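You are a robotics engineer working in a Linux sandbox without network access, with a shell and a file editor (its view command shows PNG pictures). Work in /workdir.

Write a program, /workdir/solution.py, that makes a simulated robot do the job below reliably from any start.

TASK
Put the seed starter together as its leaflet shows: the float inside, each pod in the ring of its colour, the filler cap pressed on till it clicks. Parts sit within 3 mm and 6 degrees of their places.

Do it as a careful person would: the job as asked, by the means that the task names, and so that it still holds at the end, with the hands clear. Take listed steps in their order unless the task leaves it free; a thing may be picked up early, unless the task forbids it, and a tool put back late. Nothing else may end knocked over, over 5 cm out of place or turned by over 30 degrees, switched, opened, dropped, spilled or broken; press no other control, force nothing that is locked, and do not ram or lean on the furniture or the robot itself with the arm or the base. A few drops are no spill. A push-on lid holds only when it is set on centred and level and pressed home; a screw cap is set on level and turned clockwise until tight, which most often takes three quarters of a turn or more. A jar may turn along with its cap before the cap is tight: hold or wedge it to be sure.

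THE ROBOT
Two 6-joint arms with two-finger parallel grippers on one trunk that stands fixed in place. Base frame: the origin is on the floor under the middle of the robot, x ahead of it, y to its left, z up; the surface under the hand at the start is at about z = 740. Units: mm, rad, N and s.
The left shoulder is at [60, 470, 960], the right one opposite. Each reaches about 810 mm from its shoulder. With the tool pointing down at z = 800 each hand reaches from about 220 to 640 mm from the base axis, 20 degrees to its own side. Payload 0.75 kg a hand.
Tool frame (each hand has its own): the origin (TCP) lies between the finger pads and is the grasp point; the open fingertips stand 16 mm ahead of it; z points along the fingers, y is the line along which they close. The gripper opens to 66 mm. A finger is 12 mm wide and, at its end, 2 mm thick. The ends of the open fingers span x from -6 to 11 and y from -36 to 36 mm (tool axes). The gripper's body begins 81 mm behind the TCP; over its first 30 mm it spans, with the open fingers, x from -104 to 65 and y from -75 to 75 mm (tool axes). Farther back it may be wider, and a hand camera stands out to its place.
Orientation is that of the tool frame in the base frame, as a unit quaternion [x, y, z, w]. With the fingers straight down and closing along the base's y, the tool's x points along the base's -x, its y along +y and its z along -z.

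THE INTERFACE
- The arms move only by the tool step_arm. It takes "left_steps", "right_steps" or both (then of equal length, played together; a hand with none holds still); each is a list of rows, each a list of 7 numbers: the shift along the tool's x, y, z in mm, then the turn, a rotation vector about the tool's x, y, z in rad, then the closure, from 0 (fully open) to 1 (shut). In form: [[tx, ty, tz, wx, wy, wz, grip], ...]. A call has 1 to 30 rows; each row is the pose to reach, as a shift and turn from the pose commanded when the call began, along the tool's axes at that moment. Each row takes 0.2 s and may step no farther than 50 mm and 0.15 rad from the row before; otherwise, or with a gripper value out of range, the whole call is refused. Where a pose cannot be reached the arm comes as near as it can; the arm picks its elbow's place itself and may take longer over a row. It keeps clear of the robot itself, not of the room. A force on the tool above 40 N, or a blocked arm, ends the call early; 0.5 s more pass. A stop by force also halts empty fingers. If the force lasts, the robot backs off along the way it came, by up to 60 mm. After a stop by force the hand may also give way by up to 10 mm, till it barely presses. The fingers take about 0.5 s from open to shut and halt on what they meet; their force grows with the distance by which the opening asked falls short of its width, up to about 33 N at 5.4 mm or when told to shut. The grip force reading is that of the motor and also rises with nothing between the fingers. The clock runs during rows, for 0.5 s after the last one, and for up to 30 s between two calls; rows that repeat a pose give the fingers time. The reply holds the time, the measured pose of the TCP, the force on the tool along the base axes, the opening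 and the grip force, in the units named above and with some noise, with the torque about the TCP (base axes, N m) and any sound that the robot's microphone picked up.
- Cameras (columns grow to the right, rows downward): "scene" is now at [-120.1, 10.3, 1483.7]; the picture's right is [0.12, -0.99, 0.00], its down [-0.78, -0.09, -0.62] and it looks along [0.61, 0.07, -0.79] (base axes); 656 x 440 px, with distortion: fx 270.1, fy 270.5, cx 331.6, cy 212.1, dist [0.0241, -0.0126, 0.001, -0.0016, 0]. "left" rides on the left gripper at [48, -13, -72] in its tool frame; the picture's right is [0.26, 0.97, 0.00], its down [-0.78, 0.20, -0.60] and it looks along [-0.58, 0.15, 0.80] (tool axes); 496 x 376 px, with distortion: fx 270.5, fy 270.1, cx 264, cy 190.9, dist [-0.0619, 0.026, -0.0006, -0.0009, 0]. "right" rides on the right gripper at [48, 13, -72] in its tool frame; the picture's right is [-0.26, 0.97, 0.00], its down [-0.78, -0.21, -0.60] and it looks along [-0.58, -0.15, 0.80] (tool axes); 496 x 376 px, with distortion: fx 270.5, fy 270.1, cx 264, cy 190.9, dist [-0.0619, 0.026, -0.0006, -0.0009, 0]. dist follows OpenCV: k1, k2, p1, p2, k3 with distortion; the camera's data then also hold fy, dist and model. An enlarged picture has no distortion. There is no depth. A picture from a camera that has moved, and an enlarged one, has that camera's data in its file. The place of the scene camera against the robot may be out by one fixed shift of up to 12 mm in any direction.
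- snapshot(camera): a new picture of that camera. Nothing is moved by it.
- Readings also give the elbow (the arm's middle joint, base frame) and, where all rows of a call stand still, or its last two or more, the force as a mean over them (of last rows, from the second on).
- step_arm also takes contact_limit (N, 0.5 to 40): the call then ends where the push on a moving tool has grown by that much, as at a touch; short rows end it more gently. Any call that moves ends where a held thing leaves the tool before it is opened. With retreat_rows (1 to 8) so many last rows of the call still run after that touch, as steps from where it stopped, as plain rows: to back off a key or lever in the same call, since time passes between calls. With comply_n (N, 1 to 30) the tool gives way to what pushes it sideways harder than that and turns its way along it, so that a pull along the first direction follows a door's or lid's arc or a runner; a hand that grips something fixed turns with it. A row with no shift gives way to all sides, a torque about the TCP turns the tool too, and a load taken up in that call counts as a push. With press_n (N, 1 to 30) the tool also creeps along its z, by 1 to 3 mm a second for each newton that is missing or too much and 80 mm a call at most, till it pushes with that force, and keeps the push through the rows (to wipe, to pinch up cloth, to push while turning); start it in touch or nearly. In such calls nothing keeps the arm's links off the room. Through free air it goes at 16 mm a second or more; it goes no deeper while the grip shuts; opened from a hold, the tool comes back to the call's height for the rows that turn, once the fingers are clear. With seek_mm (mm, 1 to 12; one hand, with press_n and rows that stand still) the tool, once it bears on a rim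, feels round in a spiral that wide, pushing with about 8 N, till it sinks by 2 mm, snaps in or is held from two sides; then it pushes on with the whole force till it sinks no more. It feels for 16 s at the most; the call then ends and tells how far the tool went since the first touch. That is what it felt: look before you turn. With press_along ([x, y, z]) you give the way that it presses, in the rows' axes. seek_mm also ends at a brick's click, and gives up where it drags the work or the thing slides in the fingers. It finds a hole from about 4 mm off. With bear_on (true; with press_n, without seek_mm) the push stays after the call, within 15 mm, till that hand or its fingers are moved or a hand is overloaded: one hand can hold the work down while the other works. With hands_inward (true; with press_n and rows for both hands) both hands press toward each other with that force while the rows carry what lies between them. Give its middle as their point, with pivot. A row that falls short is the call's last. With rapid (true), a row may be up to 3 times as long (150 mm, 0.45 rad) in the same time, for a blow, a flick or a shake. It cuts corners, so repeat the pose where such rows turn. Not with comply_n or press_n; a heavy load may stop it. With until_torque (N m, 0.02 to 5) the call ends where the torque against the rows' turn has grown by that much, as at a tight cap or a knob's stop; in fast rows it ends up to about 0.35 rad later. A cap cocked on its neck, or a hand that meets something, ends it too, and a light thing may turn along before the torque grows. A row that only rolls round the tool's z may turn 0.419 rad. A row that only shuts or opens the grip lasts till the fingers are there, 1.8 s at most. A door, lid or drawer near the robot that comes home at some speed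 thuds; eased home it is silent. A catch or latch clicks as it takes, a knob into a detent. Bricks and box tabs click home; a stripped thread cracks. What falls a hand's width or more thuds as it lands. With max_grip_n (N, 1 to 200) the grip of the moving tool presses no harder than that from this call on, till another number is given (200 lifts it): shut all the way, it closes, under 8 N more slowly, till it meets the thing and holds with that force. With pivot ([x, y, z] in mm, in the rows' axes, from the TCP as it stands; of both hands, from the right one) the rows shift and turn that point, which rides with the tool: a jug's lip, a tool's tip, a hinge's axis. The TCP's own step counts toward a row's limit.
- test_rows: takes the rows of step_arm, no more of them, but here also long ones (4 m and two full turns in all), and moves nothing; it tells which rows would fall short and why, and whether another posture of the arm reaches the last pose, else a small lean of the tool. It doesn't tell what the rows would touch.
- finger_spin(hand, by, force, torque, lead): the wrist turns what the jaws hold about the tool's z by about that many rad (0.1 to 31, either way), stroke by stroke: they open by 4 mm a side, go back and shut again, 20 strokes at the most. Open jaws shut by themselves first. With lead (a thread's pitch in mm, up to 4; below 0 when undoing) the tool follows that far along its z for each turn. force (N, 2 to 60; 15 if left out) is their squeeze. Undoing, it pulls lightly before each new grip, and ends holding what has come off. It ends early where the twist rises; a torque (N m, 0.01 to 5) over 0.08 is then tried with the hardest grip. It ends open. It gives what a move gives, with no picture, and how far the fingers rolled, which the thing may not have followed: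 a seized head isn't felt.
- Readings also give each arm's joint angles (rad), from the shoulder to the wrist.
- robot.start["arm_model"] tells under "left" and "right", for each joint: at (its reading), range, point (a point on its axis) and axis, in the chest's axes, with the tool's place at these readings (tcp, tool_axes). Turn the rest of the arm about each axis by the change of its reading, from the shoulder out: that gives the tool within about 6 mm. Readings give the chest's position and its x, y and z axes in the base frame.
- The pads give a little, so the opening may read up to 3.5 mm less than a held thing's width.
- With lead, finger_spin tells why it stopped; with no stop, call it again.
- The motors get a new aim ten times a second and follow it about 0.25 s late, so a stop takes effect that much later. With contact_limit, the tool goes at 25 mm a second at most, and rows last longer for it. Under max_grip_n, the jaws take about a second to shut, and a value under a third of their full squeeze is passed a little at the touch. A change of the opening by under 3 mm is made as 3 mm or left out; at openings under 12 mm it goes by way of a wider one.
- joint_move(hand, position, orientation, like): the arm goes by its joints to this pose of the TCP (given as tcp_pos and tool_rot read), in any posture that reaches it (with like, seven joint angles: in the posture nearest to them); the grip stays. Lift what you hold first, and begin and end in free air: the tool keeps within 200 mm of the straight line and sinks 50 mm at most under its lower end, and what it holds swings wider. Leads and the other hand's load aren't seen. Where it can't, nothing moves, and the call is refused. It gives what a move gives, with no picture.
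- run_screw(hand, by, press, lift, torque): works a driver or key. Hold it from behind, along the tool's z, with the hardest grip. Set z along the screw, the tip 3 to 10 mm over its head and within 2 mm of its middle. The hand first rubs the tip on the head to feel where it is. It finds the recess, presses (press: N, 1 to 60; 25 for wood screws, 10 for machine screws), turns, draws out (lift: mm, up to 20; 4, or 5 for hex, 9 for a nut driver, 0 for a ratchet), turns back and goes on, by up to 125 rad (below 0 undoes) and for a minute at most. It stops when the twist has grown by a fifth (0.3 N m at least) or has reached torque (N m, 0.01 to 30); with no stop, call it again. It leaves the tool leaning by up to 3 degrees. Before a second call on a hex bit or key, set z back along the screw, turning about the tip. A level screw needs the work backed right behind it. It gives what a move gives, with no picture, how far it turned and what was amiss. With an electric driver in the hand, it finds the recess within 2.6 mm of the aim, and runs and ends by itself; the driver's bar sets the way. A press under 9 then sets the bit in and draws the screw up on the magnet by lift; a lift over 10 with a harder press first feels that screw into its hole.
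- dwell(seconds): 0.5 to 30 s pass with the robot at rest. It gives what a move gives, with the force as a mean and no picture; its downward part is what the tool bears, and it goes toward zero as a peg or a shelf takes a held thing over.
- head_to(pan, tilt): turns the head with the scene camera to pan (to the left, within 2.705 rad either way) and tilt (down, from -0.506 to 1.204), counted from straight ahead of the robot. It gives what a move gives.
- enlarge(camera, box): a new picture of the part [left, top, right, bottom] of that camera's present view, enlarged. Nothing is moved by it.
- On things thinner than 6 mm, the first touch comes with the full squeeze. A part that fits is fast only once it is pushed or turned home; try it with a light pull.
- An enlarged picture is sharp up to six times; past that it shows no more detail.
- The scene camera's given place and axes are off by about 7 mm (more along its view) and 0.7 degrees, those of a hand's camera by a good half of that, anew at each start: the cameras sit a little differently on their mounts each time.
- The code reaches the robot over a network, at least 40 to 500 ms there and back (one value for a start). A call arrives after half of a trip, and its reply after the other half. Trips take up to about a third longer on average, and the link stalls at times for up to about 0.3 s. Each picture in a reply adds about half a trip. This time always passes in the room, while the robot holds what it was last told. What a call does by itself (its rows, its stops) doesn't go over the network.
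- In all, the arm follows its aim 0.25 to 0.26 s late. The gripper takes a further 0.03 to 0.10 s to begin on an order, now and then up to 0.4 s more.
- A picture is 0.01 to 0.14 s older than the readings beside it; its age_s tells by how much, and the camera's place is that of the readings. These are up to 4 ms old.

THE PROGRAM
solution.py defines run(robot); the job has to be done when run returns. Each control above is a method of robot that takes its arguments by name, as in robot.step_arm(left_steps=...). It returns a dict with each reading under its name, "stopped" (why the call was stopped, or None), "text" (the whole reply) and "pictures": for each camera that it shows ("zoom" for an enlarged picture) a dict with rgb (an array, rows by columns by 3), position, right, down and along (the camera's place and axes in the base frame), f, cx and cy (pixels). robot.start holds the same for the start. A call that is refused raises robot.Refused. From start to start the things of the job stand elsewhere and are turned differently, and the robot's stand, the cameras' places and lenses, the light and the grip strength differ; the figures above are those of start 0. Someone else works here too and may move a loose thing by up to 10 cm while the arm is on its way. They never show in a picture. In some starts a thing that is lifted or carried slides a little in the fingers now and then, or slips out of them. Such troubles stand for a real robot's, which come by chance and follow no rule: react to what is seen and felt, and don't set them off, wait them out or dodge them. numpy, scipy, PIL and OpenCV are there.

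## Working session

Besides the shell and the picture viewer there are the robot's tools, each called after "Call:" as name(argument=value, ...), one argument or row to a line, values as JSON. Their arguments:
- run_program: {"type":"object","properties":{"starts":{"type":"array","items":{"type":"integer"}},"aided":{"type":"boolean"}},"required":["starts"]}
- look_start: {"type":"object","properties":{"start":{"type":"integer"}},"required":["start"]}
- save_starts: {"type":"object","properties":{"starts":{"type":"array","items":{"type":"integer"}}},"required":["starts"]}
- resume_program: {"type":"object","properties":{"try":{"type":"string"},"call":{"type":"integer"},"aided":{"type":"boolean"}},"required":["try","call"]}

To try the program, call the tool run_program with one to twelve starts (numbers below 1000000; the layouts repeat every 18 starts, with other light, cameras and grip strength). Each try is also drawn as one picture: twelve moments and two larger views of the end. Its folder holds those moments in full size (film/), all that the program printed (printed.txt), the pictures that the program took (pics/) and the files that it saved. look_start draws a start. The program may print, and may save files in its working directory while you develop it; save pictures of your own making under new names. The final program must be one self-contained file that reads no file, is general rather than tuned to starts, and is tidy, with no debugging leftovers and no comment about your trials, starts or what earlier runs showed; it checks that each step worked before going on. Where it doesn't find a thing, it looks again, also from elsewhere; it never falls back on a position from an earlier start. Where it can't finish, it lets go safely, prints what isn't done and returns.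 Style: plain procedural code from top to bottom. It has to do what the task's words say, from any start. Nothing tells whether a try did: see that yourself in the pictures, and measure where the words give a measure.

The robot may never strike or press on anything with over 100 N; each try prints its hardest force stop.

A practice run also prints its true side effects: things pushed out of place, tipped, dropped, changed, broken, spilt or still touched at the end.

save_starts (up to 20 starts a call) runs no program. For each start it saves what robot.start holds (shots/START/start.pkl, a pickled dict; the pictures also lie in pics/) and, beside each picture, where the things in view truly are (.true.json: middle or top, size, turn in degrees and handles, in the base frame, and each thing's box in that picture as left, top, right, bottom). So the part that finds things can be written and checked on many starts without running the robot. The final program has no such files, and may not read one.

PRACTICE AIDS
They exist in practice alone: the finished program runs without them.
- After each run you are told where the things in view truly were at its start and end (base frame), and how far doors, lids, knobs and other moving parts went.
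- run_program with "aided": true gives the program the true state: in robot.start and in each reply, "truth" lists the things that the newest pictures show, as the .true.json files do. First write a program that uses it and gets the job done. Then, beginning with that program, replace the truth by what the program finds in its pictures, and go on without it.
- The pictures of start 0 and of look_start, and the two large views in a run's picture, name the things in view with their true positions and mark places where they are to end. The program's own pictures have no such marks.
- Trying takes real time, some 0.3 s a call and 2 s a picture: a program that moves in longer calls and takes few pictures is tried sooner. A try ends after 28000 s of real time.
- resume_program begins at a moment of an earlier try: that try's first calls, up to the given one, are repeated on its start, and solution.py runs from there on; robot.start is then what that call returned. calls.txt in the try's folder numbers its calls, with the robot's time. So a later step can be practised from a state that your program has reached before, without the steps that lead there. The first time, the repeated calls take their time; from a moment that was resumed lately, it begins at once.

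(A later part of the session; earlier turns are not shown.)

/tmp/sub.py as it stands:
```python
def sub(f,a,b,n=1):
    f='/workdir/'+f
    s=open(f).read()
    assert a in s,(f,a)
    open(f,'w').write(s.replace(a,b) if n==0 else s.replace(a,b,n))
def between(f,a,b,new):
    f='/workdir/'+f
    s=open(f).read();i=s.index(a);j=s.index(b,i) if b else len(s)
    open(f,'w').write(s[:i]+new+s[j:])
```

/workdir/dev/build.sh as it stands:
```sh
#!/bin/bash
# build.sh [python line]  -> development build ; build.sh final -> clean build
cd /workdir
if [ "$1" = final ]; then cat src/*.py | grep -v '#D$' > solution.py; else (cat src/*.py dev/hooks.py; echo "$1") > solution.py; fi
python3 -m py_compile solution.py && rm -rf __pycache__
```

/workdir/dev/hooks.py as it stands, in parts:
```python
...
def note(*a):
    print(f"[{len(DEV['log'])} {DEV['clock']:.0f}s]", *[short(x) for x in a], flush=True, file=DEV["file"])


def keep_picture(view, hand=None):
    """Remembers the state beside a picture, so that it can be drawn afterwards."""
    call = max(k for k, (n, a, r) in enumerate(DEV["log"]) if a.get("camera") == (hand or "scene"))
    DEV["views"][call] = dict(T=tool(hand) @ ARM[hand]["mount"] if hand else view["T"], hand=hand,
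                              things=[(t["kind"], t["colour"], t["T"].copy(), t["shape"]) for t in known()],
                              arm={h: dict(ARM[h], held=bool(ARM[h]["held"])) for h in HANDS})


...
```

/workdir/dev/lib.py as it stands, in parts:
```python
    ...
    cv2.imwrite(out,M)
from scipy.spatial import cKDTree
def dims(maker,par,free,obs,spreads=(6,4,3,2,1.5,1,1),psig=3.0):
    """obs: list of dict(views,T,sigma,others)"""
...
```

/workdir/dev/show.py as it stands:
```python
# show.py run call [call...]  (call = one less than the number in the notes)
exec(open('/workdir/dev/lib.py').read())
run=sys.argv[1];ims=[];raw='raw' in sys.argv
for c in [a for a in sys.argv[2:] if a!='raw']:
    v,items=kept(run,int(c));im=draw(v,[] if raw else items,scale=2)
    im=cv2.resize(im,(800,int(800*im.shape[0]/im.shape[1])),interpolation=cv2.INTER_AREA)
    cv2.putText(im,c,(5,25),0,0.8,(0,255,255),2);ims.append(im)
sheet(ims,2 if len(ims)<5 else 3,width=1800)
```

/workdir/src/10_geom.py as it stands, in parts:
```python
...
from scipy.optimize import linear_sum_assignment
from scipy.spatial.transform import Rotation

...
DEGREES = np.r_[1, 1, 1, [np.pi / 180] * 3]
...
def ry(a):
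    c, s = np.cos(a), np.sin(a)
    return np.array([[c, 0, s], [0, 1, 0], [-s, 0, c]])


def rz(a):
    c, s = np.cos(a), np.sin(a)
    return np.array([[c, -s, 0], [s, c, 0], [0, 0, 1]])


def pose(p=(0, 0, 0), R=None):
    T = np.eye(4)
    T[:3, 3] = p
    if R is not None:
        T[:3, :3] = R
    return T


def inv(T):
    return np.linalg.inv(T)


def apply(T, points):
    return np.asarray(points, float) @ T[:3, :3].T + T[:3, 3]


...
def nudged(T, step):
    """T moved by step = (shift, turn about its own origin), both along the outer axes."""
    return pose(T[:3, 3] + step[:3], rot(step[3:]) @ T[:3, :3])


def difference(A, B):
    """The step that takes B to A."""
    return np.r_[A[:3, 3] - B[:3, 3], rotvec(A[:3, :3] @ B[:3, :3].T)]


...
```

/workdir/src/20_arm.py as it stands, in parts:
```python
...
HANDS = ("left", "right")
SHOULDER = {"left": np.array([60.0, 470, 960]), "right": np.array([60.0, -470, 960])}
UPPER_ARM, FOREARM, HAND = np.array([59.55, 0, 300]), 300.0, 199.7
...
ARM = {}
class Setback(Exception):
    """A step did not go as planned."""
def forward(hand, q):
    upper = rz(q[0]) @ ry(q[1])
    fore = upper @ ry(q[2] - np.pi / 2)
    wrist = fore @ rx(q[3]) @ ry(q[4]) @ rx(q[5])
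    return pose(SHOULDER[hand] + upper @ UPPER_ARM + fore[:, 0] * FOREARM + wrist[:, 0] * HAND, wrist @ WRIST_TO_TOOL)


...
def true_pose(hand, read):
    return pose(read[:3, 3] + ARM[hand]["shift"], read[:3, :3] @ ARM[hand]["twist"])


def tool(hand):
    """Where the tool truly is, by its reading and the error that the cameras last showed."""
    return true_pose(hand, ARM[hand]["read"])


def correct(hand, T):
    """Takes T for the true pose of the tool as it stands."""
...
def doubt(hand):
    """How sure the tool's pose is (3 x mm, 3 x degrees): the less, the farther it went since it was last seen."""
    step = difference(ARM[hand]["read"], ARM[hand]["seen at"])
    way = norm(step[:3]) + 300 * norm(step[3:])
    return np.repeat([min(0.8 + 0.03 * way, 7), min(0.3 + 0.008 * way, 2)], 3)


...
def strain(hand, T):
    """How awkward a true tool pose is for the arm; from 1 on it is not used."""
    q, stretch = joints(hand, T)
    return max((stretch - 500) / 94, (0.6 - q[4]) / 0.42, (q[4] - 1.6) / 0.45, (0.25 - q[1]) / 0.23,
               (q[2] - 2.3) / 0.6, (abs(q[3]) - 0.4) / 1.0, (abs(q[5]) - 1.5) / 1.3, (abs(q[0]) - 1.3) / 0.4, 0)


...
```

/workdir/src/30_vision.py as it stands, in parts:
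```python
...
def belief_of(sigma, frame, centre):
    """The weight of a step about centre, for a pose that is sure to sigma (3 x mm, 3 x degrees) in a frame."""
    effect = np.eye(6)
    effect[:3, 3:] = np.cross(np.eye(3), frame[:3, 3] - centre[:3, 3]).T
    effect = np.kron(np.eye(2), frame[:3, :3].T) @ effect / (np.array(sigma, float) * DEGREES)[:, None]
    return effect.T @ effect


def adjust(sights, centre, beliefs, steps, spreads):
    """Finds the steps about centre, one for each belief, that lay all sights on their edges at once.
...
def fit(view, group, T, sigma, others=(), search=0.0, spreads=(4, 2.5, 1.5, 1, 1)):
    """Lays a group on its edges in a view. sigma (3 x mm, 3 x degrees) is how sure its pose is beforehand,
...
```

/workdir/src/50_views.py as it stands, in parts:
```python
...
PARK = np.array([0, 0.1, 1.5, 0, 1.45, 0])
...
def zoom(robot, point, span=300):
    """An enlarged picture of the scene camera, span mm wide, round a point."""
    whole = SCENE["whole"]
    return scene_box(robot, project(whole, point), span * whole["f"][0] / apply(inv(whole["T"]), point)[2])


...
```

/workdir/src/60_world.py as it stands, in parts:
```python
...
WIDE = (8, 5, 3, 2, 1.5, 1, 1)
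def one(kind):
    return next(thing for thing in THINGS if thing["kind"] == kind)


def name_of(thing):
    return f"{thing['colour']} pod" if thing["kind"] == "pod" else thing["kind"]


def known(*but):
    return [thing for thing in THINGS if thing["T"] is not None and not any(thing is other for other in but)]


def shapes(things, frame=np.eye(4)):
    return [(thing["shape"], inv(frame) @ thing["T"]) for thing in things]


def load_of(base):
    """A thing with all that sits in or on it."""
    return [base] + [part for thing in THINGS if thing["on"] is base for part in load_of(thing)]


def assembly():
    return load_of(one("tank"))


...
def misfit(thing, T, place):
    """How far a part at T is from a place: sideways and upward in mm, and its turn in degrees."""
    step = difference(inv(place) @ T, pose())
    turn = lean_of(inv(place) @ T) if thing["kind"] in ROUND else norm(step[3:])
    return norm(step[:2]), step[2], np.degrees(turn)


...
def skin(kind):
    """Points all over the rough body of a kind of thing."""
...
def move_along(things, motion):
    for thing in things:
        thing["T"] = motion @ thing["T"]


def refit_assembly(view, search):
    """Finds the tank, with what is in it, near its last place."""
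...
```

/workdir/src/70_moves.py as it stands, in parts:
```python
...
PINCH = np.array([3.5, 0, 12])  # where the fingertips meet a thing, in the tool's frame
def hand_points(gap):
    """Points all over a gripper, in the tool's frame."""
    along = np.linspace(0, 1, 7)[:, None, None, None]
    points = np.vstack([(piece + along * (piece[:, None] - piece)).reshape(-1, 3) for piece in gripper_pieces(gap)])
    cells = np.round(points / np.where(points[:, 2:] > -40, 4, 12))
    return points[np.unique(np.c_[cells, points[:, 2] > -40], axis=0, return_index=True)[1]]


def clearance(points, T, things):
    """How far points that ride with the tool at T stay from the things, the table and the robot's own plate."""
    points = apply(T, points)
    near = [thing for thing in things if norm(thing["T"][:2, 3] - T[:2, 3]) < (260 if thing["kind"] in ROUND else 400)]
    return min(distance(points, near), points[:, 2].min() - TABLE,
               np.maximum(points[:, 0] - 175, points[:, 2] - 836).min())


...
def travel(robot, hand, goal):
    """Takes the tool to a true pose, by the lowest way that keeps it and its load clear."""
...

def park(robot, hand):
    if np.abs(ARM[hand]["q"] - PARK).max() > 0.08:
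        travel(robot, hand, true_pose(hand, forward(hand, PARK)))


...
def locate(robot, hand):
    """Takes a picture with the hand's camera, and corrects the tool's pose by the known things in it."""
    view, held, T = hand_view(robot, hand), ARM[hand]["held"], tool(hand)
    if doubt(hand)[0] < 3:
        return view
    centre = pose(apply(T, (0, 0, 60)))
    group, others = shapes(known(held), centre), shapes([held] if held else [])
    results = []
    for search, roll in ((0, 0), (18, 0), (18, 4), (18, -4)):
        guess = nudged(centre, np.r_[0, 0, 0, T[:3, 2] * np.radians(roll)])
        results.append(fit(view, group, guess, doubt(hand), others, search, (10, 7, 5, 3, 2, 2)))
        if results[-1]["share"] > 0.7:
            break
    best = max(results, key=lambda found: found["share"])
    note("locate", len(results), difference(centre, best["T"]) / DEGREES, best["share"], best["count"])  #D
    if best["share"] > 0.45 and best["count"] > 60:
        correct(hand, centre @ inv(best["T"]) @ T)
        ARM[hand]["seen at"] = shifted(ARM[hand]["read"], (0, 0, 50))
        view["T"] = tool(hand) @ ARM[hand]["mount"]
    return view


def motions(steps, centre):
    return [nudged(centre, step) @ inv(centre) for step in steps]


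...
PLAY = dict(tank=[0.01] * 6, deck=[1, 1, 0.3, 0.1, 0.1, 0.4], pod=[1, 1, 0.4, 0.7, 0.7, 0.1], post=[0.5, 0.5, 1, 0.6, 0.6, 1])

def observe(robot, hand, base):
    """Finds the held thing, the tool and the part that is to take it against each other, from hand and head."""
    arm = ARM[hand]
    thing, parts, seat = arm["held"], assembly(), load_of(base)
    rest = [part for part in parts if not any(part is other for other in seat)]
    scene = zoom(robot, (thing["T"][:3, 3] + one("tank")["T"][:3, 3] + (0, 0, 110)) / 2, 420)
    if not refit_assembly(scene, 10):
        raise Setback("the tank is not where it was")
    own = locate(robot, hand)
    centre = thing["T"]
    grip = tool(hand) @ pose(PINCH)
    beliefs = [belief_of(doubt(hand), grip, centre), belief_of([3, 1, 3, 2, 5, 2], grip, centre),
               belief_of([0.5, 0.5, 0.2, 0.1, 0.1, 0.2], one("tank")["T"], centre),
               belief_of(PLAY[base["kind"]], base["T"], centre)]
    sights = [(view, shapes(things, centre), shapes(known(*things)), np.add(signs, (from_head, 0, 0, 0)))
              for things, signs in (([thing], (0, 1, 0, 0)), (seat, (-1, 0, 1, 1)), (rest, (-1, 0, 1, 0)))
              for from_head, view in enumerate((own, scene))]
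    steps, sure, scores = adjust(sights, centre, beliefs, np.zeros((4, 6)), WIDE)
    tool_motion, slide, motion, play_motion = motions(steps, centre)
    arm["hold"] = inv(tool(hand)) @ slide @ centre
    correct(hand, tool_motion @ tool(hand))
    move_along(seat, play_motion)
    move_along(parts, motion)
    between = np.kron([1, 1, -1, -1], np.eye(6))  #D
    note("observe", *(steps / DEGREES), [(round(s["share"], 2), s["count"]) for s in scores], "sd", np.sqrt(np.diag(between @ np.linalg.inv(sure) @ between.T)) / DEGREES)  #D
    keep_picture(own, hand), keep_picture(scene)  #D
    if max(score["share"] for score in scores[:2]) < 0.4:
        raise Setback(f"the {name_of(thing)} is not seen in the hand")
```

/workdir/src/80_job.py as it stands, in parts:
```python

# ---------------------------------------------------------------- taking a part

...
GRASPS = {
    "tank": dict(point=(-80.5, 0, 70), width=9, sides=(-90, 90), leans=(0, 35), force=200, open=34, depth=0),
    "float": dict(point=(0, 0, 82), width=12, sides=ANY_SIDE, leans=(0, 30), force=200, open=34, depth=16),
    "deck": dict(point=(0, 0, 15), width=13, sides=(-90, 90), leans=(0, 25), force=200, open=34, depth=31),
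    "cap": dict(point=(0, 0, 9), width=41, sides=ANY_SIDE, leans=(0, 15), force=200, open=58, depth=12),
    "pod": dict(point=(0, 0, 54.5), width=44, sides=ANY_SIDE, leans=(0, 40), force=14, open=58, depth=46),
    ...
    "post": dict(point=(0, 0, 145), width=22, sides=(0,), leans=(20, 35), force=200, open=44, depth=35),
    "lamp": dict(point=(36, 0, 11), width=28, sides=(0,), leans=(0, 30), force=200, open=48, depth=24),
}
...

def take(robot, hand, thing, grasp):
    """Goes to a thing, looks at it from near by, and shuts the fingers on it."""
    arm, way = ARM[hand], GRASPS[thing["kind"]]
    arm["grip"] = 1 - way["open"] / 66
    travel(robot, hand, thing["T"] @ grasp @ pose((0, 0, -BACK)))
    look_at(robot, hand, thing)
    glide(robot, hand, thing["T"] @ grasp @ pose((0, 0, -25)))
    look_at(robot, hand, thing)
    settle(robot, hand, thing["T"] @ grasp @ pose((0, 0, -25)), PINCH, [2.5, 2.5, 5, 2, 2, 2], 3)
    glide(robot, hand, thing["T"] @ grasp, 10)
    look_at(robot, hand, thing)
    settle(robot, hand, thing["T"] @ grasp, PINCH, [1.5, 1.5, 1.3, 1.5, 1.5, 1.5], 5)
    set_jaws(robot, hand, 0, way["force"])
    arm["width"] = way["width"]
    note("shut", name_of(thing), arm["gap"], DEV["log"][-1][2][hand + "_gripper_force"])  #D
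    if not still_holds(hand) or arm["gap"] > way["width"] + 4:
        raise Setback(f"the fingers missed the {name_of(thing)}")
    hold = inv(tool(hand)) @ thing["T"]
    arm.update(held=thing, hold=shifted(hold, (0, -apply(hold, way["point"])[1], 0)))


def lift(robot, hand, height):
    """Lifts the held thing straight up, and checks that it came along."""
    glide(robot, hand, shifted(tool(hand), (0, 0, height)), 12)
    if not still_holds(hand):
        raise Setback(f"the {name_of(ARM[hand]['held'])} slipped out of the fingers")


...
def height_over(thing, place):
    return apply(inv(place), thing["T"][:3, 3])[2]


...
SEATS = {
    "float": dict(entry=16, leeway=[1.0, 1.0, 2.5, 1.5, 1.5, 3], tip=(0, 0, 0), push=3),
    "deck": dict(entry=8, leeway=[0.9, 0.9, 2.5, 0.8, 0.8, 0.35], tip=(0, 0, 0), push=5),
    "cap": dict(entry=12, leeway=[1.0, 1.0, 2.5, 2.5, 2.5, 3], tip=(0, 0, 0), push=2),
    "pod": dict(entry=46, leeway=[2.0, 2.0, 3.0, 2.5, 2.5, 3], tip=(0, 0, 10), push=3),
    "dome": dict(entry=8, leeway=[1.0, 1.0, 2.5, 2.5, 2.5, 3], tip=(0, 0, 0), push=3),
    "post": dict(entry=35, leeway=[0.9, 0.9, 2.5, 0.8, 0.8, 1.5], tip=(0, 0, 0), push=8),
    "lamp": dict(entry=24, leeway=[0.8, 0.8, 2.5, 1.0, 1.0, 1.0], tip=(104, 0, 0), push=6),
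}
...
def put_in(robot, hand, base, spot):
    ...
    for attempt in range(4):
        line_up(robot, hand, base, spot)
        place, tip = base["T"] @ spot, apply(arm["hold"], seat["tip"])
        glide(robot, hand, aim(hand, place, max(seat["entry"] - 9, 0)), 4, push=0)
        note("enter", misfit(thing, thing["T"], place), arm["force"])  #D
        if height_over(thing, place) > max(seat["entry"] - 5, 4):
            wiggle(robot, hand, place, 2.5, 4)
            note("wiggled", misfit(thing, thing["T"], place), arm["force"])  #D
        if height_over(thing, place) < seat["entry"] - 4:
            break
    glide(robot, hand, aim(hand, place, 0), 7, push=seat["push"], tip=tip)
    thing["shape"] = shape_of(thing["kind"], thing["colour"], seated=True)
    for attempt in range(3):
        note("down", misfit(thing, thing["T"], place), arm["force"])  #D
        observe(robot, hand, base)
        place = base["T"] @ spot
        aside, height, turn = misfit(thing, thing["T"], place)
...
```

```bash
cd /workdir; grep -v "found\|mount\|assembly" runs/017_start20/notes.txt | cut -c1-260 | sed 's/(0.00 0)/-/g'; python3 -c "
import pickle;V=pickle.load(open('runs/017_start20/views.pkl','rb'));print([ (k,V[k]['hand']) for k in V if isinstance(k,int)])"
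```

```text
[22 237s] level [0.0 0.0 5.6 0.3 0.2 0.0]
[22 237s] rings (red blue yellow yellow red blue)
[22 237s] ===== post
[22 237s] strain 2.05
[22 237s] travel right [446.8 34.6 870.5] height 1140.49 spare -8.15 (204 33)
[24 252s] locate 1 [4.2 1.2 -1.3 1.3 0.7 -0.2] 0.74 417
[24 252s] strain 1.78
[24 252s] travel right [431.2 15.0 870.5] height 885.36 spare 0 (16 28)
[26 257s] travel right [472.3 -470.1 1043.7] height 891.26 spare 0 (21 200)
[27 263s] plan post [664.8 -384.6 745.6] 3.89 right 35.00
[27 263s] travel right [625.2 -384.5 951.3] height 951.34 spare 0 (199 29)
[29 266s] locate 1 [0.1 -2.5 -0.7 0.7 -3.3 -1.4] 0.87 145
[29 266s] look_at post [-1.4 0.0 0.2 0.3 0.7 -0.4] [2.4 -0.5 0.2 0.1 -0.3 -0.2] ((0.81 113) (0.96 23))
[31 268s] look_at post [-0.1 0.3 -0.9 0.2 0.8 -0.4] [2.9 0.8 1.3 0.2 -0.5 -0.4] ((0.76 133) (0.97 29))
[31 268s]   settle [-1.1 1.4 0.6 -0.2 -1.0 0.2]
[33 271s] look_at post [2.1 -0.7 0.9 0.1 0.1 -0.3] [1.7 0.2 0.5 0.0 -0.4 -0.8] ((0.67 133) (0.92 12))
[33 271s]   settle [-3.0 1.2 -2.8 -0.1 -0.1 -0.6]
[34 273s]   settle [-0.0 1.9 -0.5 -0.4 -1.1 -0.1]
[35 274s]   settle [0.1 0.2 -0.3 -0.7 -1.3 -0.4]
[36 276s] shut post 21.30 19.60
[37 277s] travel right [416.6 19.4 997.2] height 1020.74 spare 0 (8 19)
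[40 282s] locate 1 [-5.3 4.3 -1.2 -1.3 3.0 1.9] 0.81 349
[40 282s] observe [-5.8 -1.4 -3.0 -0.1 0.8 -0.2] [4.3 2.1 0.2 0.8 -1.3 -0.8] [-0.0 0.0 0.0 -0.0 -0.0 0.0] [-0.0 0.0 0.0 -0.0 -0.0 0.0] ((0.70 115) (0.99 82) - (0.83 1473) - -) sd [1.6 0.2 2.0 0.2 0.7 0.5]
[41 286s]   settle [-0.5 -2.9 -2.4 -0.2 -0.1 -0.2]
[42 287s]   settle [-0.7 -2.9 -2.7 -0.3 0.3 -1.0]
[43 288s]   settle [-0.6 -1.8 -2.7 0.0 0.4 -1.2]
[44 289s]   settle [-0.7 -1.1 -2.6 0.1 0.4 -1.0]
[45 290s]   settle [-0.7 -0.9 -2.6 0.0 0.5 -0.6]
[46 292s]   settle [-0.9 -1.0 -2.6 0.0 0.5 -0.6]
[48 292s] observe [-0.6 -2.0 -0.2 -0.1 0.1 -0.0] [-9.8 1.5 -0.8 0.6 3.9 -0.5] [-0.0 -0.0 0.0 -0.0 -0.0 -0.0] [-0.0 0.0 0.0 -0.0 -0.0 -0.0] ((0.71 113) (0.90 66) - (0.83 1507) - -) sd [1.2 0.3 1.5 0.2 0.6 0.9]
[48 292s] lined [9.4 -0.5 -0.9 -0.5 -3.5 0.0]
[48 292s]   settle [9.4 -0.5 -1.5 -0.5 -3.5 0.0]
[49 294s]   settle [-2.3 0.5 -1.3 0.3 0.0 1.3]
[50 296s]   settle [-3.2 1.0 -1.2 0.5 0.2 1.3]
[51 297s]   settle [-3.2 1.3 -1.2 0.7 0.2 1.1]
[52 298s]   settle [-2.9 1.1 -1.1 0.5 0.0 1.2]
[53 299s]   settle [-0.8 0.6 -0.8 0.3 -0.7 1.0]
[55 299s] observe [0.3 0.3 0.0 0.1 -0.0 0.1] [-9.2 0.7 -0.7 0.3 3.4 0.3] [-0.0 -0.0 -0.0 -0.0 0.0 -0.0] [0.0 0.0 -0.0 -0.0 0.0 -0.0] ((0.65 100) (0.89 50) - (0.83 1498) - -) sd [2.3 0.2 1.4 0.2 0.8 0.6]
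[55 299s] lined [8.1 -0.3 0.6 -0.0 -4.1 0.6]
[56 302s]   settle [2.9 -1.1 8.3 0.4 -0.6 -0.3]
[57 304s]   settle [0.3 0.0 2.3 0.8 0.2 -0.8]
[59 304s] observe [0.8 -0.6 -0.0 -0.2 -0.1 0.2] [-2.4 -0.2 0.8 -0.1 1.0 -0.2] [-0.0 0.0 -0.0 -0.0 0.0 -0.0] [0.0 -0.0 -0.0 -0.0 0.0 -0.0] ((0.76 107) (0.98 51) - (0.83 1493) - -) sd [1.2 0.2 1.5 0.3 0.6 0.5]
[59 304s] lined [1.9 0.9 1.5 1.0 -0.7 -0.8]
[59 304s]   settle [1.9 1.0 1.5 1.0 -0.7 -0.8]
[60 307s]   settle [1.0 -0.1 0.5 0.5 -0.5 -0.2]
[61 308s]   settle [-0.8 -1.7 -1.4 -0.1 -0.1 0.1]
[62 309s]   settle [-0.6 1.0 -1.7 0.8 -0.2 -0.6]
[63 310s]   settle [-1.2 0.1 -1.9 0.4 -0.1 -0.3]
[64 311s]   settle [0.5 -1.3 -1.2 0.0 -0.4 -0.3]
[66 311s] observe [1.3 -0.1 0.5 -0.0 -0.2 0.0] [-2.7 -0.8 0.3 -0.3 1.6 -0.9] [-0.0 0.0 0.0 -0.0 -0.0 0.0] [-0.0 0.0 0.0 -0.0 -0.0 0.0] ((0.74 101) (0.98 53) - (0.82 1495) - -) sd [0.8 0.2 1.0 0.2 0.4 0.8]
[66 311s] lined [2.0 -0.3 -1.9 0.4 -1.7 0.6]
[67 315s] enter (2.17 19.93 0.51) [4.5 11.0 -1.4]
[68 317s] down (17.07 -8.36 4.86) [1.7 3.2 15.3]
[70 317s] observe [1.9 -0.8 1.5 0.2 -0.4 -0.8] [15.0 -3.4 2.0 -1.4 -5.6 0.4] [-0.0 0.0 -0.0 0.0 0.0 0.0] [0.0 0.0 -0.0 0.0 0.0 0.0] ((0.76 126) - (0.92 22) (0.83 1342) - -) sd [2.3 0.6 2.2 0.7 0.9 0.9]
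[70 317s] seen 0.50 -4.80 2.28
[71 323s] down (15.99 -7.30 5.30) [-1.3 -6.6 14.2]
[73 323s] observe [0.3 1.3 0.4 0.3 -0.0 -0.0] [16.2 -3.6 2.1 -1.5 -6.4 0.4] [-0.0 -0.1 -0.0 -0.0 0.0 -0.0] [0.0 -0.0 -0.0 -0.0 0.0 -0.0] ((0.73 132) (0.80 4) (0.69 61) (0.83 1488) - -) sd [1.3 0.4 1.0 0.4 0.6 0.9]
[73 323s] seen 1.04 -4.74 2.05
[74 330s] down (16.24 -10.92 4.75) [-1.7 -6.5 8.8]
[76 330s] observe [-0.5 0.6 0.8 -0.1 0.2 0.2] [17.6 0.2 2.5 0.1 -6.4 0.1] [0.0 0.0 -0.0 0.0 0.0 0.0] [0.0 -0.0 -0.0 0.0 0.0 0.0] ((0.72 142) (1.00 18) (0.73 135) (0.82 1493) - -) sd [1.2 0.4 1.0 0.4 0.6 0.9]
[76 330s] seen 1.01 -7.75 2.00
[81 341s] locate 1 [-0.9 -1.4 -1.3 0.2 -0.7 0.5] 0.77 475
[81 341s] look_at post [0.1 0.2 -0.2 -0.1 -0.0 -0.1] [2.6 0.6 1.8 0.1 -0.3 1.1] ((0.83 144) (0.77 335))
[81 341s] left [-9.6 -0.7 -10.1 0.6 3.4 0.2]
[81 341s] travel right [469.6 -473.8 1040.5] height 1089.61 spare -0.84 (5 262)
[88 348s] state 224
[88 348s] ===== lamp
[88 348s] plan lamp [637.3 379.4 739.9] 6.64 left 30.00
[88 348s] travel left [640.6 378.8 815.0] height 814.97 spare 0 (261 34)
[90 356s] locate 1 [6.7 -2.1 3.5 1.7 -1.9 -3.3] 0.97 370
[90 356s] look_at lamp [0.1 -0.0 -0.1 -0.0 -0.0 -0.0] [-0.0 -0.0 0.0 0.0 0.0 0.0] ((0.97 371) -)
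[92 358s] look_at lamp [0.2 -0.2 -1.4 -0.1 -0.1 0.0] [-0.3 0.4 0.2 0.0 0.0 -0.1] ((0.95 444) -)
[92 358s]   settle [0.3 -0.3 2.5 -0.2 -0.2 0.2]
[94 361s] look_at lamp [1.6 0.1 -0.4 0.3 0.4 -0.2] [-9.1 0.9 0.3 -0.2 -0.4 1.8] ((0.52 145) -)
[94 361s]   settle [-20.0 3.0 -15.9 -0.1 1.2 1.6]
[95 363s]   settle [-9.7 1.3 -15.8 0.1 1.5 0.8]
[96 364s]   settle [-7.6 0.8 -15.9 0.6 3.8 0.8]
[97 365s]   settle [-6.4 0.6 -15.8 0.5 3.4 0.7]
[98 366s]   settle [-5.9 0.5 -15.9 0.5 3.2 0.5]
[99 367s]   settle [-5.9 0.4 -15.9 0.5 3.0 0.5]
[100 369s] shut lamp 0.00 14.60
[100 369s] real 156.95 cpu 14.53
[(23, 'right'), (25, 'right'), (28, 'right'), (30, 'right'), (32, 'right'), (39, 'right'), (38, None), (47, 'right'), (46, None), (54, 'right'), (53, None), (58, 'right'), (57, None), (65, 'right'), (64, None), (69, 'right'), (68, None), (72, 'right'), (71, None), (75, 'right'), (74, None), (80, 'right'), (89, 'left'), (91, 'left'), (93, 'left')]
```

```bash
cd /workdir; python3 dev/show.py 017_start20 23 25 89 91 93 80; cp pics/a.png pics/b.png; python3 dev/show.py 017_start20 32 39 47 54 65 69
```

```text
(no output)
```

View /workdir/pics/b.png

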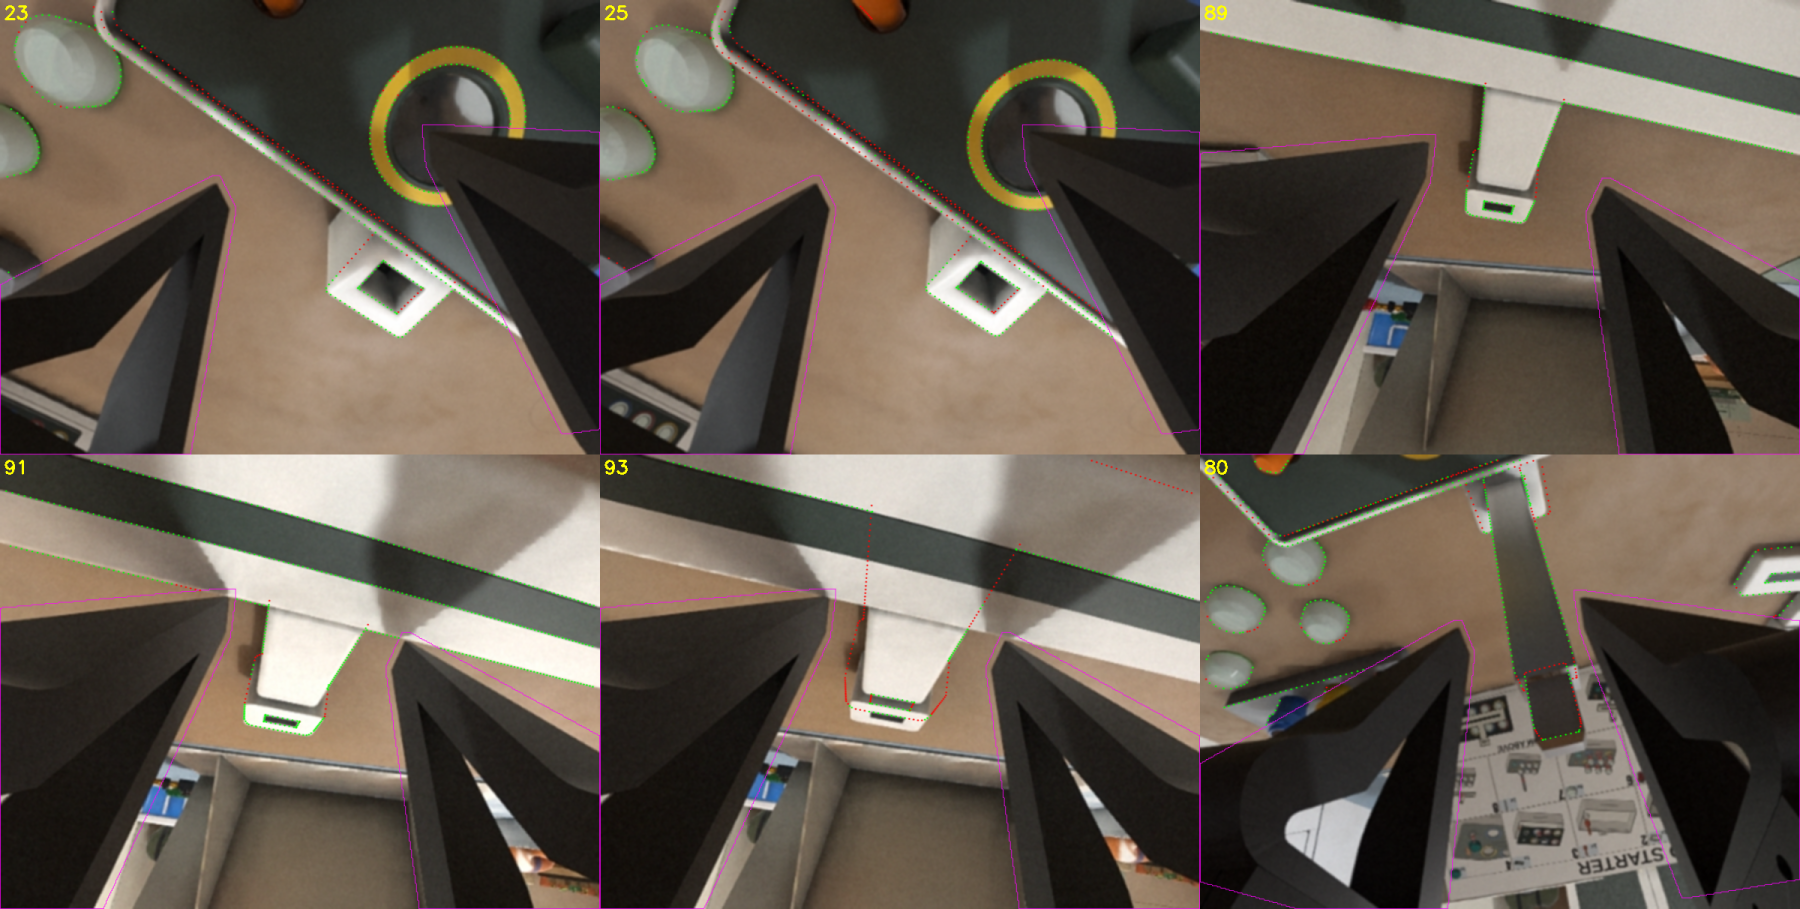

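View /workdir/pics/a.png

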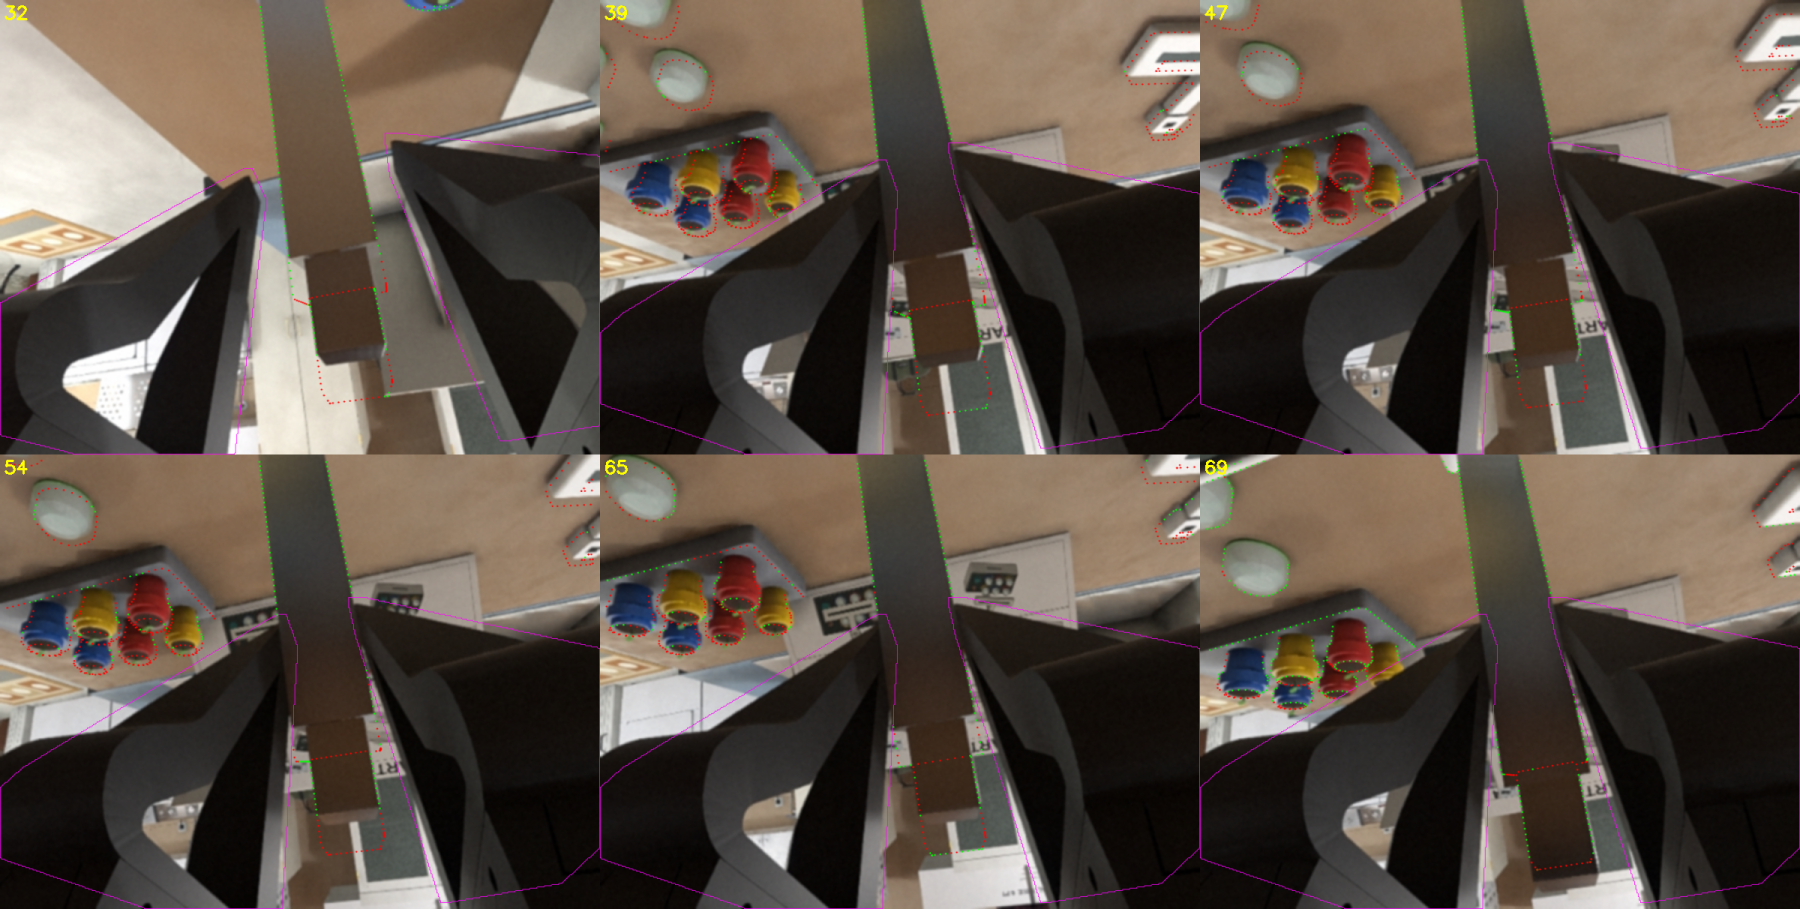

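```bash
cd /workdir; python3 dev/show.py 017_start20 28 30; cp pics/a.png pics/b.png;  python3 dev/show.py 015_start20 143 145; python3 -c "
import cv2,numpy as np
cv2.imwrite('pics/a.png',np.vstack([cv2.imread('pics/b.png'),cv2.imread('pics/a.png')]))"
```

```text
(no output)
```

View /workdir/pics/a.png

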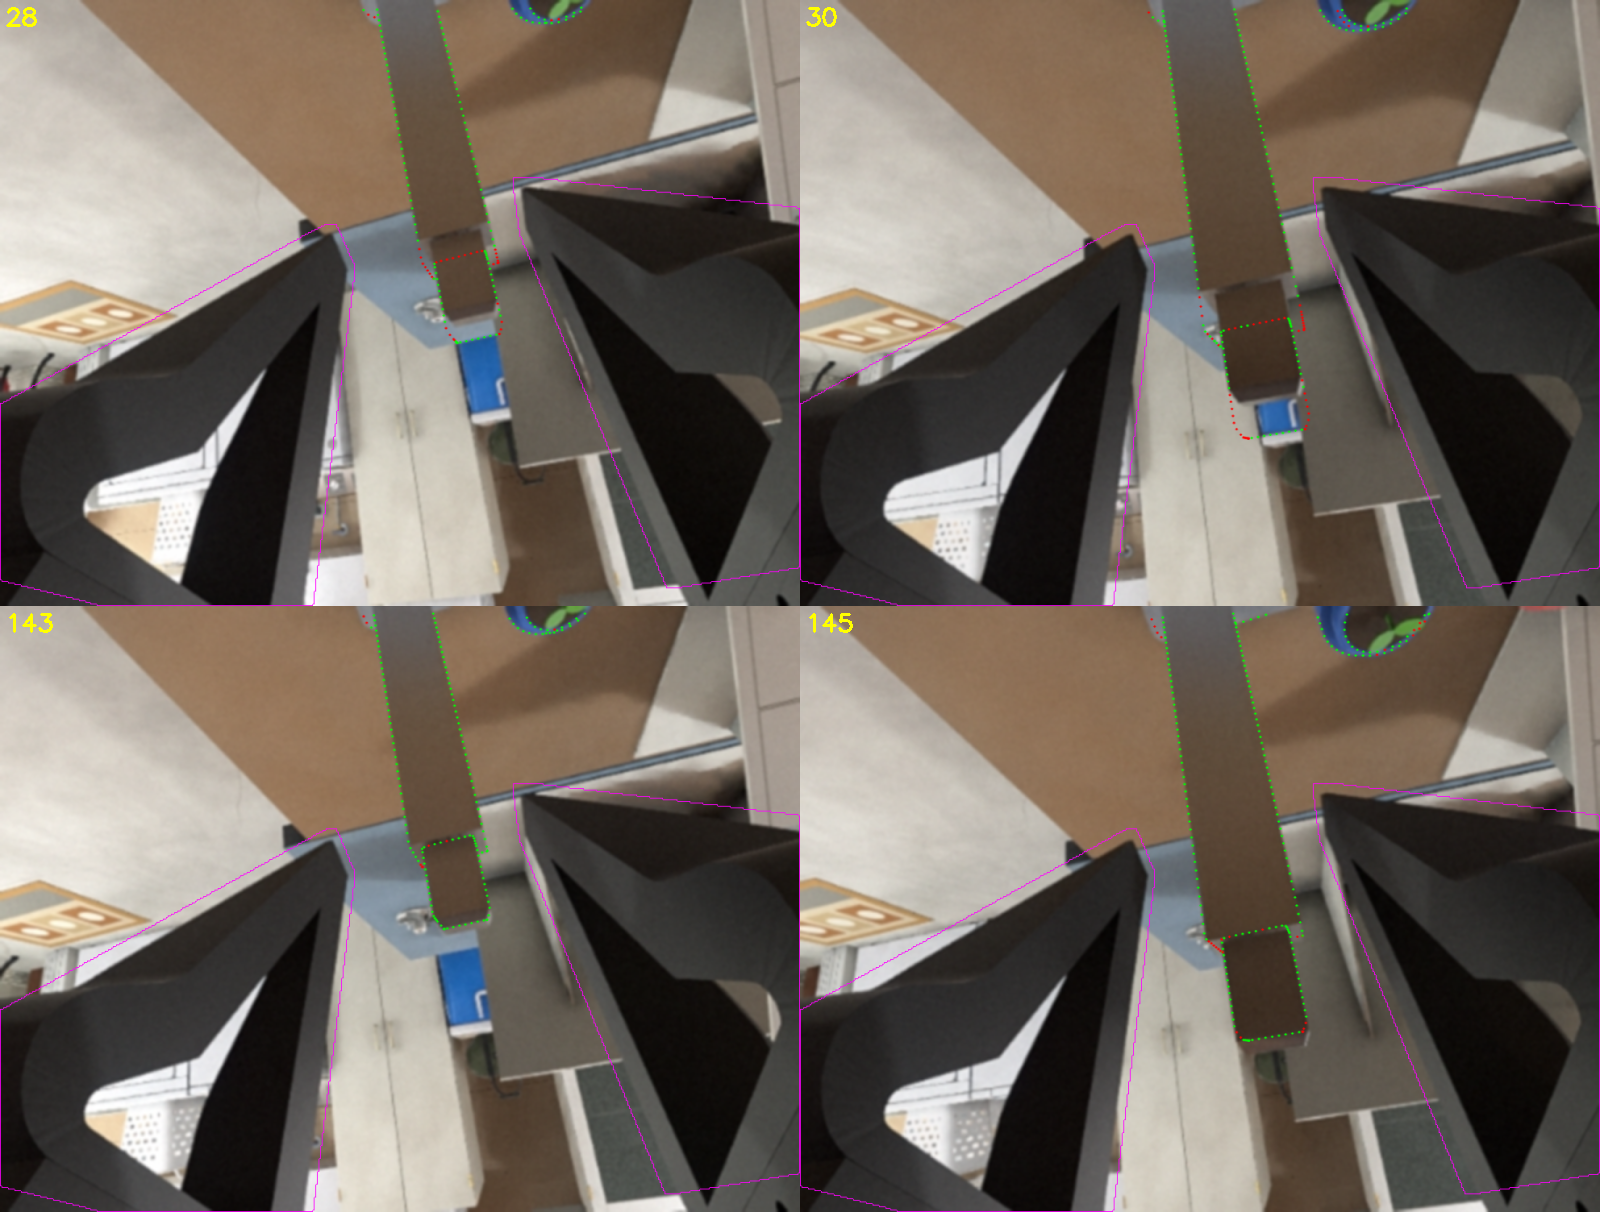

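```bash
cd /workdir; python3 - <<'E'
exec(open('/tmp/sub.py').read())
sub('src/10_geom.py','from scipy.spatial.transform','from scipy.spatial import cKDTree\nfrom scipy.spatial.transform')
sub('src/20_arm.py','''SHOULDER = {''','''OTHER = {"left": "right", "right": "left"}\nSHOULDER = {''')
f='src/70_moves.py'
between(f,'def park(','# ------','''def parked(hand):
    return np.abs(ARM[hand]["q"] - PARK).max() < 0.08


def park(robot, hand):
    if not parked(hand):
        travel(robot, hand, true_pose(hand, forward(hand, PARK)))


def watch(robot, hand, point, busy):
    """Brings a free hand to where its camera shows a point from the side, well off the busy points."""
    points, busy, options = hand_points(66), cKDTree(busy), []
    for lean in (10, 20, 30):
        for way in range(170, 330, 20):
            R = rz(-np.sign(SHOULDER[hand][1]) * np.pi / 2) @ ry(-np.radians(lean)) @ np.diag([-1, 1, -1])
            T = pose(point, R) @ pose(-apply(ARM[hand]["mount"], (0, 0, way)))
            room = min(clearance(points, T, known()) + 15, busy.query(apply(T, points))[0].min())
            if strain(hand, T) < 0.9 and room > 45:
                options.append((way - lean, T))
    note("watch", [(c, T[:3, 3]) for c, T in sorted(options, key=lambda option: option[0])[:1]])  #D
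    if options:
        ARM[hand]["grip"] = 0.0
        travel(robot, hand, min(options, key=lambda option: option[0])[1])


''')
between(f,'    for search, roll in','    note("locate"','''    for search, rise, roll in ((0, 0, 0), (18, 0, 0), (0, 8, 0), (0, -8, 0), (18, 0, 4), (18, 0, -4)):
        guess = nudged(centre, np.r_[0, 0, rise, T[:3, 2] * np.radians(roll)])
        results.append(fit(view, group, guess, doubt(hand), others, search, (10, 7, 5, 3, 2, 2)))
        if results[-1]["share"] > 0.7 and results[-1]["count"] > 200:
            break
    best = max(results, key=lambda found: found["share"] * found["strength"])
''')
between(f,'def observe',None,'''def likeliest_slide(view, thing, grip, belief):
    """The step by which a held thing has slid or swung between the fingers, as their camera shows it."""
    sight, results = (view, shapes([thing], thing["T"]), (), [1]), []
    for rise, swing in ((0, 0), (-6, 0), (6, 0), (-12, 0), (12, 0), (0, 8), (0, -8)):
        guess = nudged(grip, np.r_[0, 0, rise, grip[:3, 1] * np.radians(swing)]) @ inv(grip) @ thing["T"]
        steps, _, (score,) = adjust([sight], thing["T"], [belief], [difference(guess, thing["T"])], (5, 3, 2, 1.5, 1))
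        results.append((score["strength"] * (1 - 0.002 * np.sqrt(steps[0] @ belief @ steps[0]) ** 2), steps[0]))
    note("  slides", [round(r[0], 2) for r in results])  #D
    return max(results, key=lambda result: result[0])[1]


def observe(robot, hand, base):
    """Finds the held thing, the tool and the part that is to take it against each other: from that hand, from the
    head, and from the other hand if it is watching."""
    arm, helper = ARM[hand], OTHER[hand]
    thing, parts, seat = arm["held"], assembly(), load_of(base)
    rest = [part for part in parts if not any(part is other for other in seat)]
    scene = zoom(robot, (thing["T"][:3, 3] + one("tank")["T"][:3, 3] + (0, 0, 110)) / 2, 420)
    if not refit_assembly(scene, 10):
        raise Setback("the tank is not where it was")
    by_tool, by_slide, by_tank, by_play, by_helper = np.eye(5)
    eyes = [(locate(robot, hand), by_tool), (scene, 0)]
    if not parked(helper):
        eyes.append((locate(robot, helper), by_helper))
    centre, grip = thing["T"], tool(hand) @ pose(PINCH)
    beliefs = [belief_of(doubt(hand), grip, centre), belief_of([3, 1, 3, 2, 5, 2], grip, centre),
               belief_of([0.5, 0.5, 0.2, 0.1, 0.1, 0.2], one("tank")["T"], centre),
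               belief_of(PLAY[base["kind"]], base["T"], centre), belief_of(doubt(helper), tool(helper), centre)]
    sights = [(view, shapes(things, centre), shapes(known(*things)), moves - eye_moves)
              for things, moves in (([thing], by_tool + by_slide), (seat, by_tank + by_play), (rest, by_tank))
              for view, eye_moves in eyes]
    steps = np.outer(by_slide, likeliest_slide(eyes[0][0], thing, grip, beliefs[1]))
    steps, sure, scores = adjust(sights, centre, beliefs, steps, WIDE)
    tool_motion, slide, motion, play_motion, helper_motion = motions(steps, centre)
    arm["hold"] = inv(tool(hand)) @ slide @ centre
    correct(hand, tool_motion @ tool(hand))
    if not parked(helper):
        correct(helper, helper_motion @ tool(helper))
        keep_picture(eyes[2][0], helper)  #D
    move_along(seat, play_motion)
    move_along(parts, motion)
    between = np.kron([1, 1, -1, -1, 0], np.eye(6))  #D
    note("observe", *(steps[:4] / DEGREES), [(round(s["share"], 2), s["count"]) for s in scores], "sd", np.sqrt(np.diag(between @ np.linalg.inv(sure) @ between.T)) / DEGREES)  #D
    keep_picture(eyes[0][0], hand), keep_picture(scene)  #D
    if max(score["share"] for score in scores[:len(eyes)]) < 0.4:
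        raise Setback(f"the {name_of(thing)} is not seen in the hand")
''')
f='src/80_job.py'
sub(f,'point=(36, 0, 11)','point=(50, 0, 11)')
sub(f,'tip=(0, 0, 0), push=8)','tip=(0, 0, 0), push=2)')
sub(f,'tip=(104, 0, 0), push=6)','tip=(104, 0, 0), push=3)')
sub(f,'''            take(robot, hand, thing, grasp)
            lift(robot, hand, 35)
''','''            if kind in ("post", "lamp"):
                busy = np.vstack([skin(kind), apply(grasp, hand_points(GRASPS[kind]["open"]))])
                busy = np.vstack([apply(place, busy) + (0, 0, height) for height in (0, 30, 60)])
                watch(robot, OTHER[hand], apply(place, np.add(SEATS[kind]["tip"], (0, 0, SEATS[kind]["entry"]))), busy)
            take(robot, hand, thing, grasp)
            lift(robot, hand, 35)
''')
sub(f,'''        if height_over(thing, place) < seat["entry"] - 4:''','''        if not parked(OTHER[hand]):
            observe(robot, hand, base)
            place = base["T"] @ spot
            note("entered", misfit(thing, thing["T"], place))  #D
        if height_over(thing, place) < seat["entry"] - 4:''')
sub(f,'''    return apply(inv(place), thing["T"][:3, 3])[2]''','''    """How high the leading point of a part is over its place."""
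    return apply(inv(place) @ thing["T"], SEATS[thing["kind"]]["tip"])[2]''')
E
dev/build.sh 'DEV["limit"]=dict(pod=0,dome=0);DEV["base"]=136'
```

```text
(no output)
```

Call:
resume_program(
  try="014_start20",
  call=136,
)

```text
start 20: the program ran to its end; ended at 418 s after 139 calls; force stops 0; side effects: none; picture: runs/018_start20/film.png
truly, at the start (base frame, mm): seed starter tank middle [531.0, 20.0, 782.0], turned -94.0 degrees; level float middle [459.0, -356.0, 790.0], turned -73.0 degrees; grow deck middle [467.0, 386.0, 754.0], turned -88.0 degrees; red seed pod middle [676.0, -254.0, 785.0], turned -90.0 degrees; pod dome middle [440.0, -172.0, 755.0], turned -81.0 degrees; blue seed pod middle [608.0, -321.0, 785.0], turned -90.0 degrees; pod dome middle [349.0, -248.0, 755.0], turned -82.0 degrees; yellow seed pod middle [677.0, -186.0, 785.0], turned -90.0 degrees; pod dome middle [360.0, -343.0, 755.0], turned -69.0 degrees; yellow seed pod middle [608.0, -253.0, 785.0], turned -90.0 degrees; pod dome middle [511.0, -199.0, 755.0], turned -84.0 degrees; red seed pod middle [609.0, -185.0, 785.0], turned -90.0 degrees; pod dome middle [468.0, -265.0, 755.0], turned -75.0 degrees; blue seed pod middle [676.0, -322.0, 785.0], turned -90.0 degrees; pod dome middle [535.0, -351.0, 755.0], turned -118.0 degrees; lamp post middle [661.0, -385.0, 847.0], turned -90.0 degrees
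truly, at the end (base frame, mm): seed starter tank middle [331.0, 19.0, 782.0], turned -89.0 degrees; level float middle [354.0, -82.0, 798.0], turned 138.0 degrees; grow deck middle [312.0, 18.0, 831.0], turned -89.0 degrees; red seed pod middle [676.0, -254.0, 785.0], turned -91.0 degrees; pod dome middle [440.0, -172.0, 755.0], turned -81.0 degrees; blue seed pod middle [607.0, -321.0, 785.0], turned -91.0 degrees; pod dome middle [349.0, -248.0, 755.0], turned -82.0 degrees; yellow seed pod middle [677.0, -186.0, 785.0], turned -91.0 degrees; pod dome middle [360.0, -343.0, 755.0], turned -69.0 degrees; yellow seed pod middle [608.0, -253.0, 785.0], turned -91.0 degrees; pod dome middle [511.0, -199.0, 755.0], turned -84.0 degrees; red seed pod middle [609.0, -185.0, 785.0], turned -91.0 degrees; pod dome middle [468.0, -265.0, 755.0], turned -75.0 degrees; blue seed pod middle [675.0, -322.0, 785.0], turned -91.0 degrees; pod dome middle [535.0, -351.0, 755.0], turned -118.0 degrees; lamp post middle [414.0, 20.0, 883.0], turned -89.0 degrees
```

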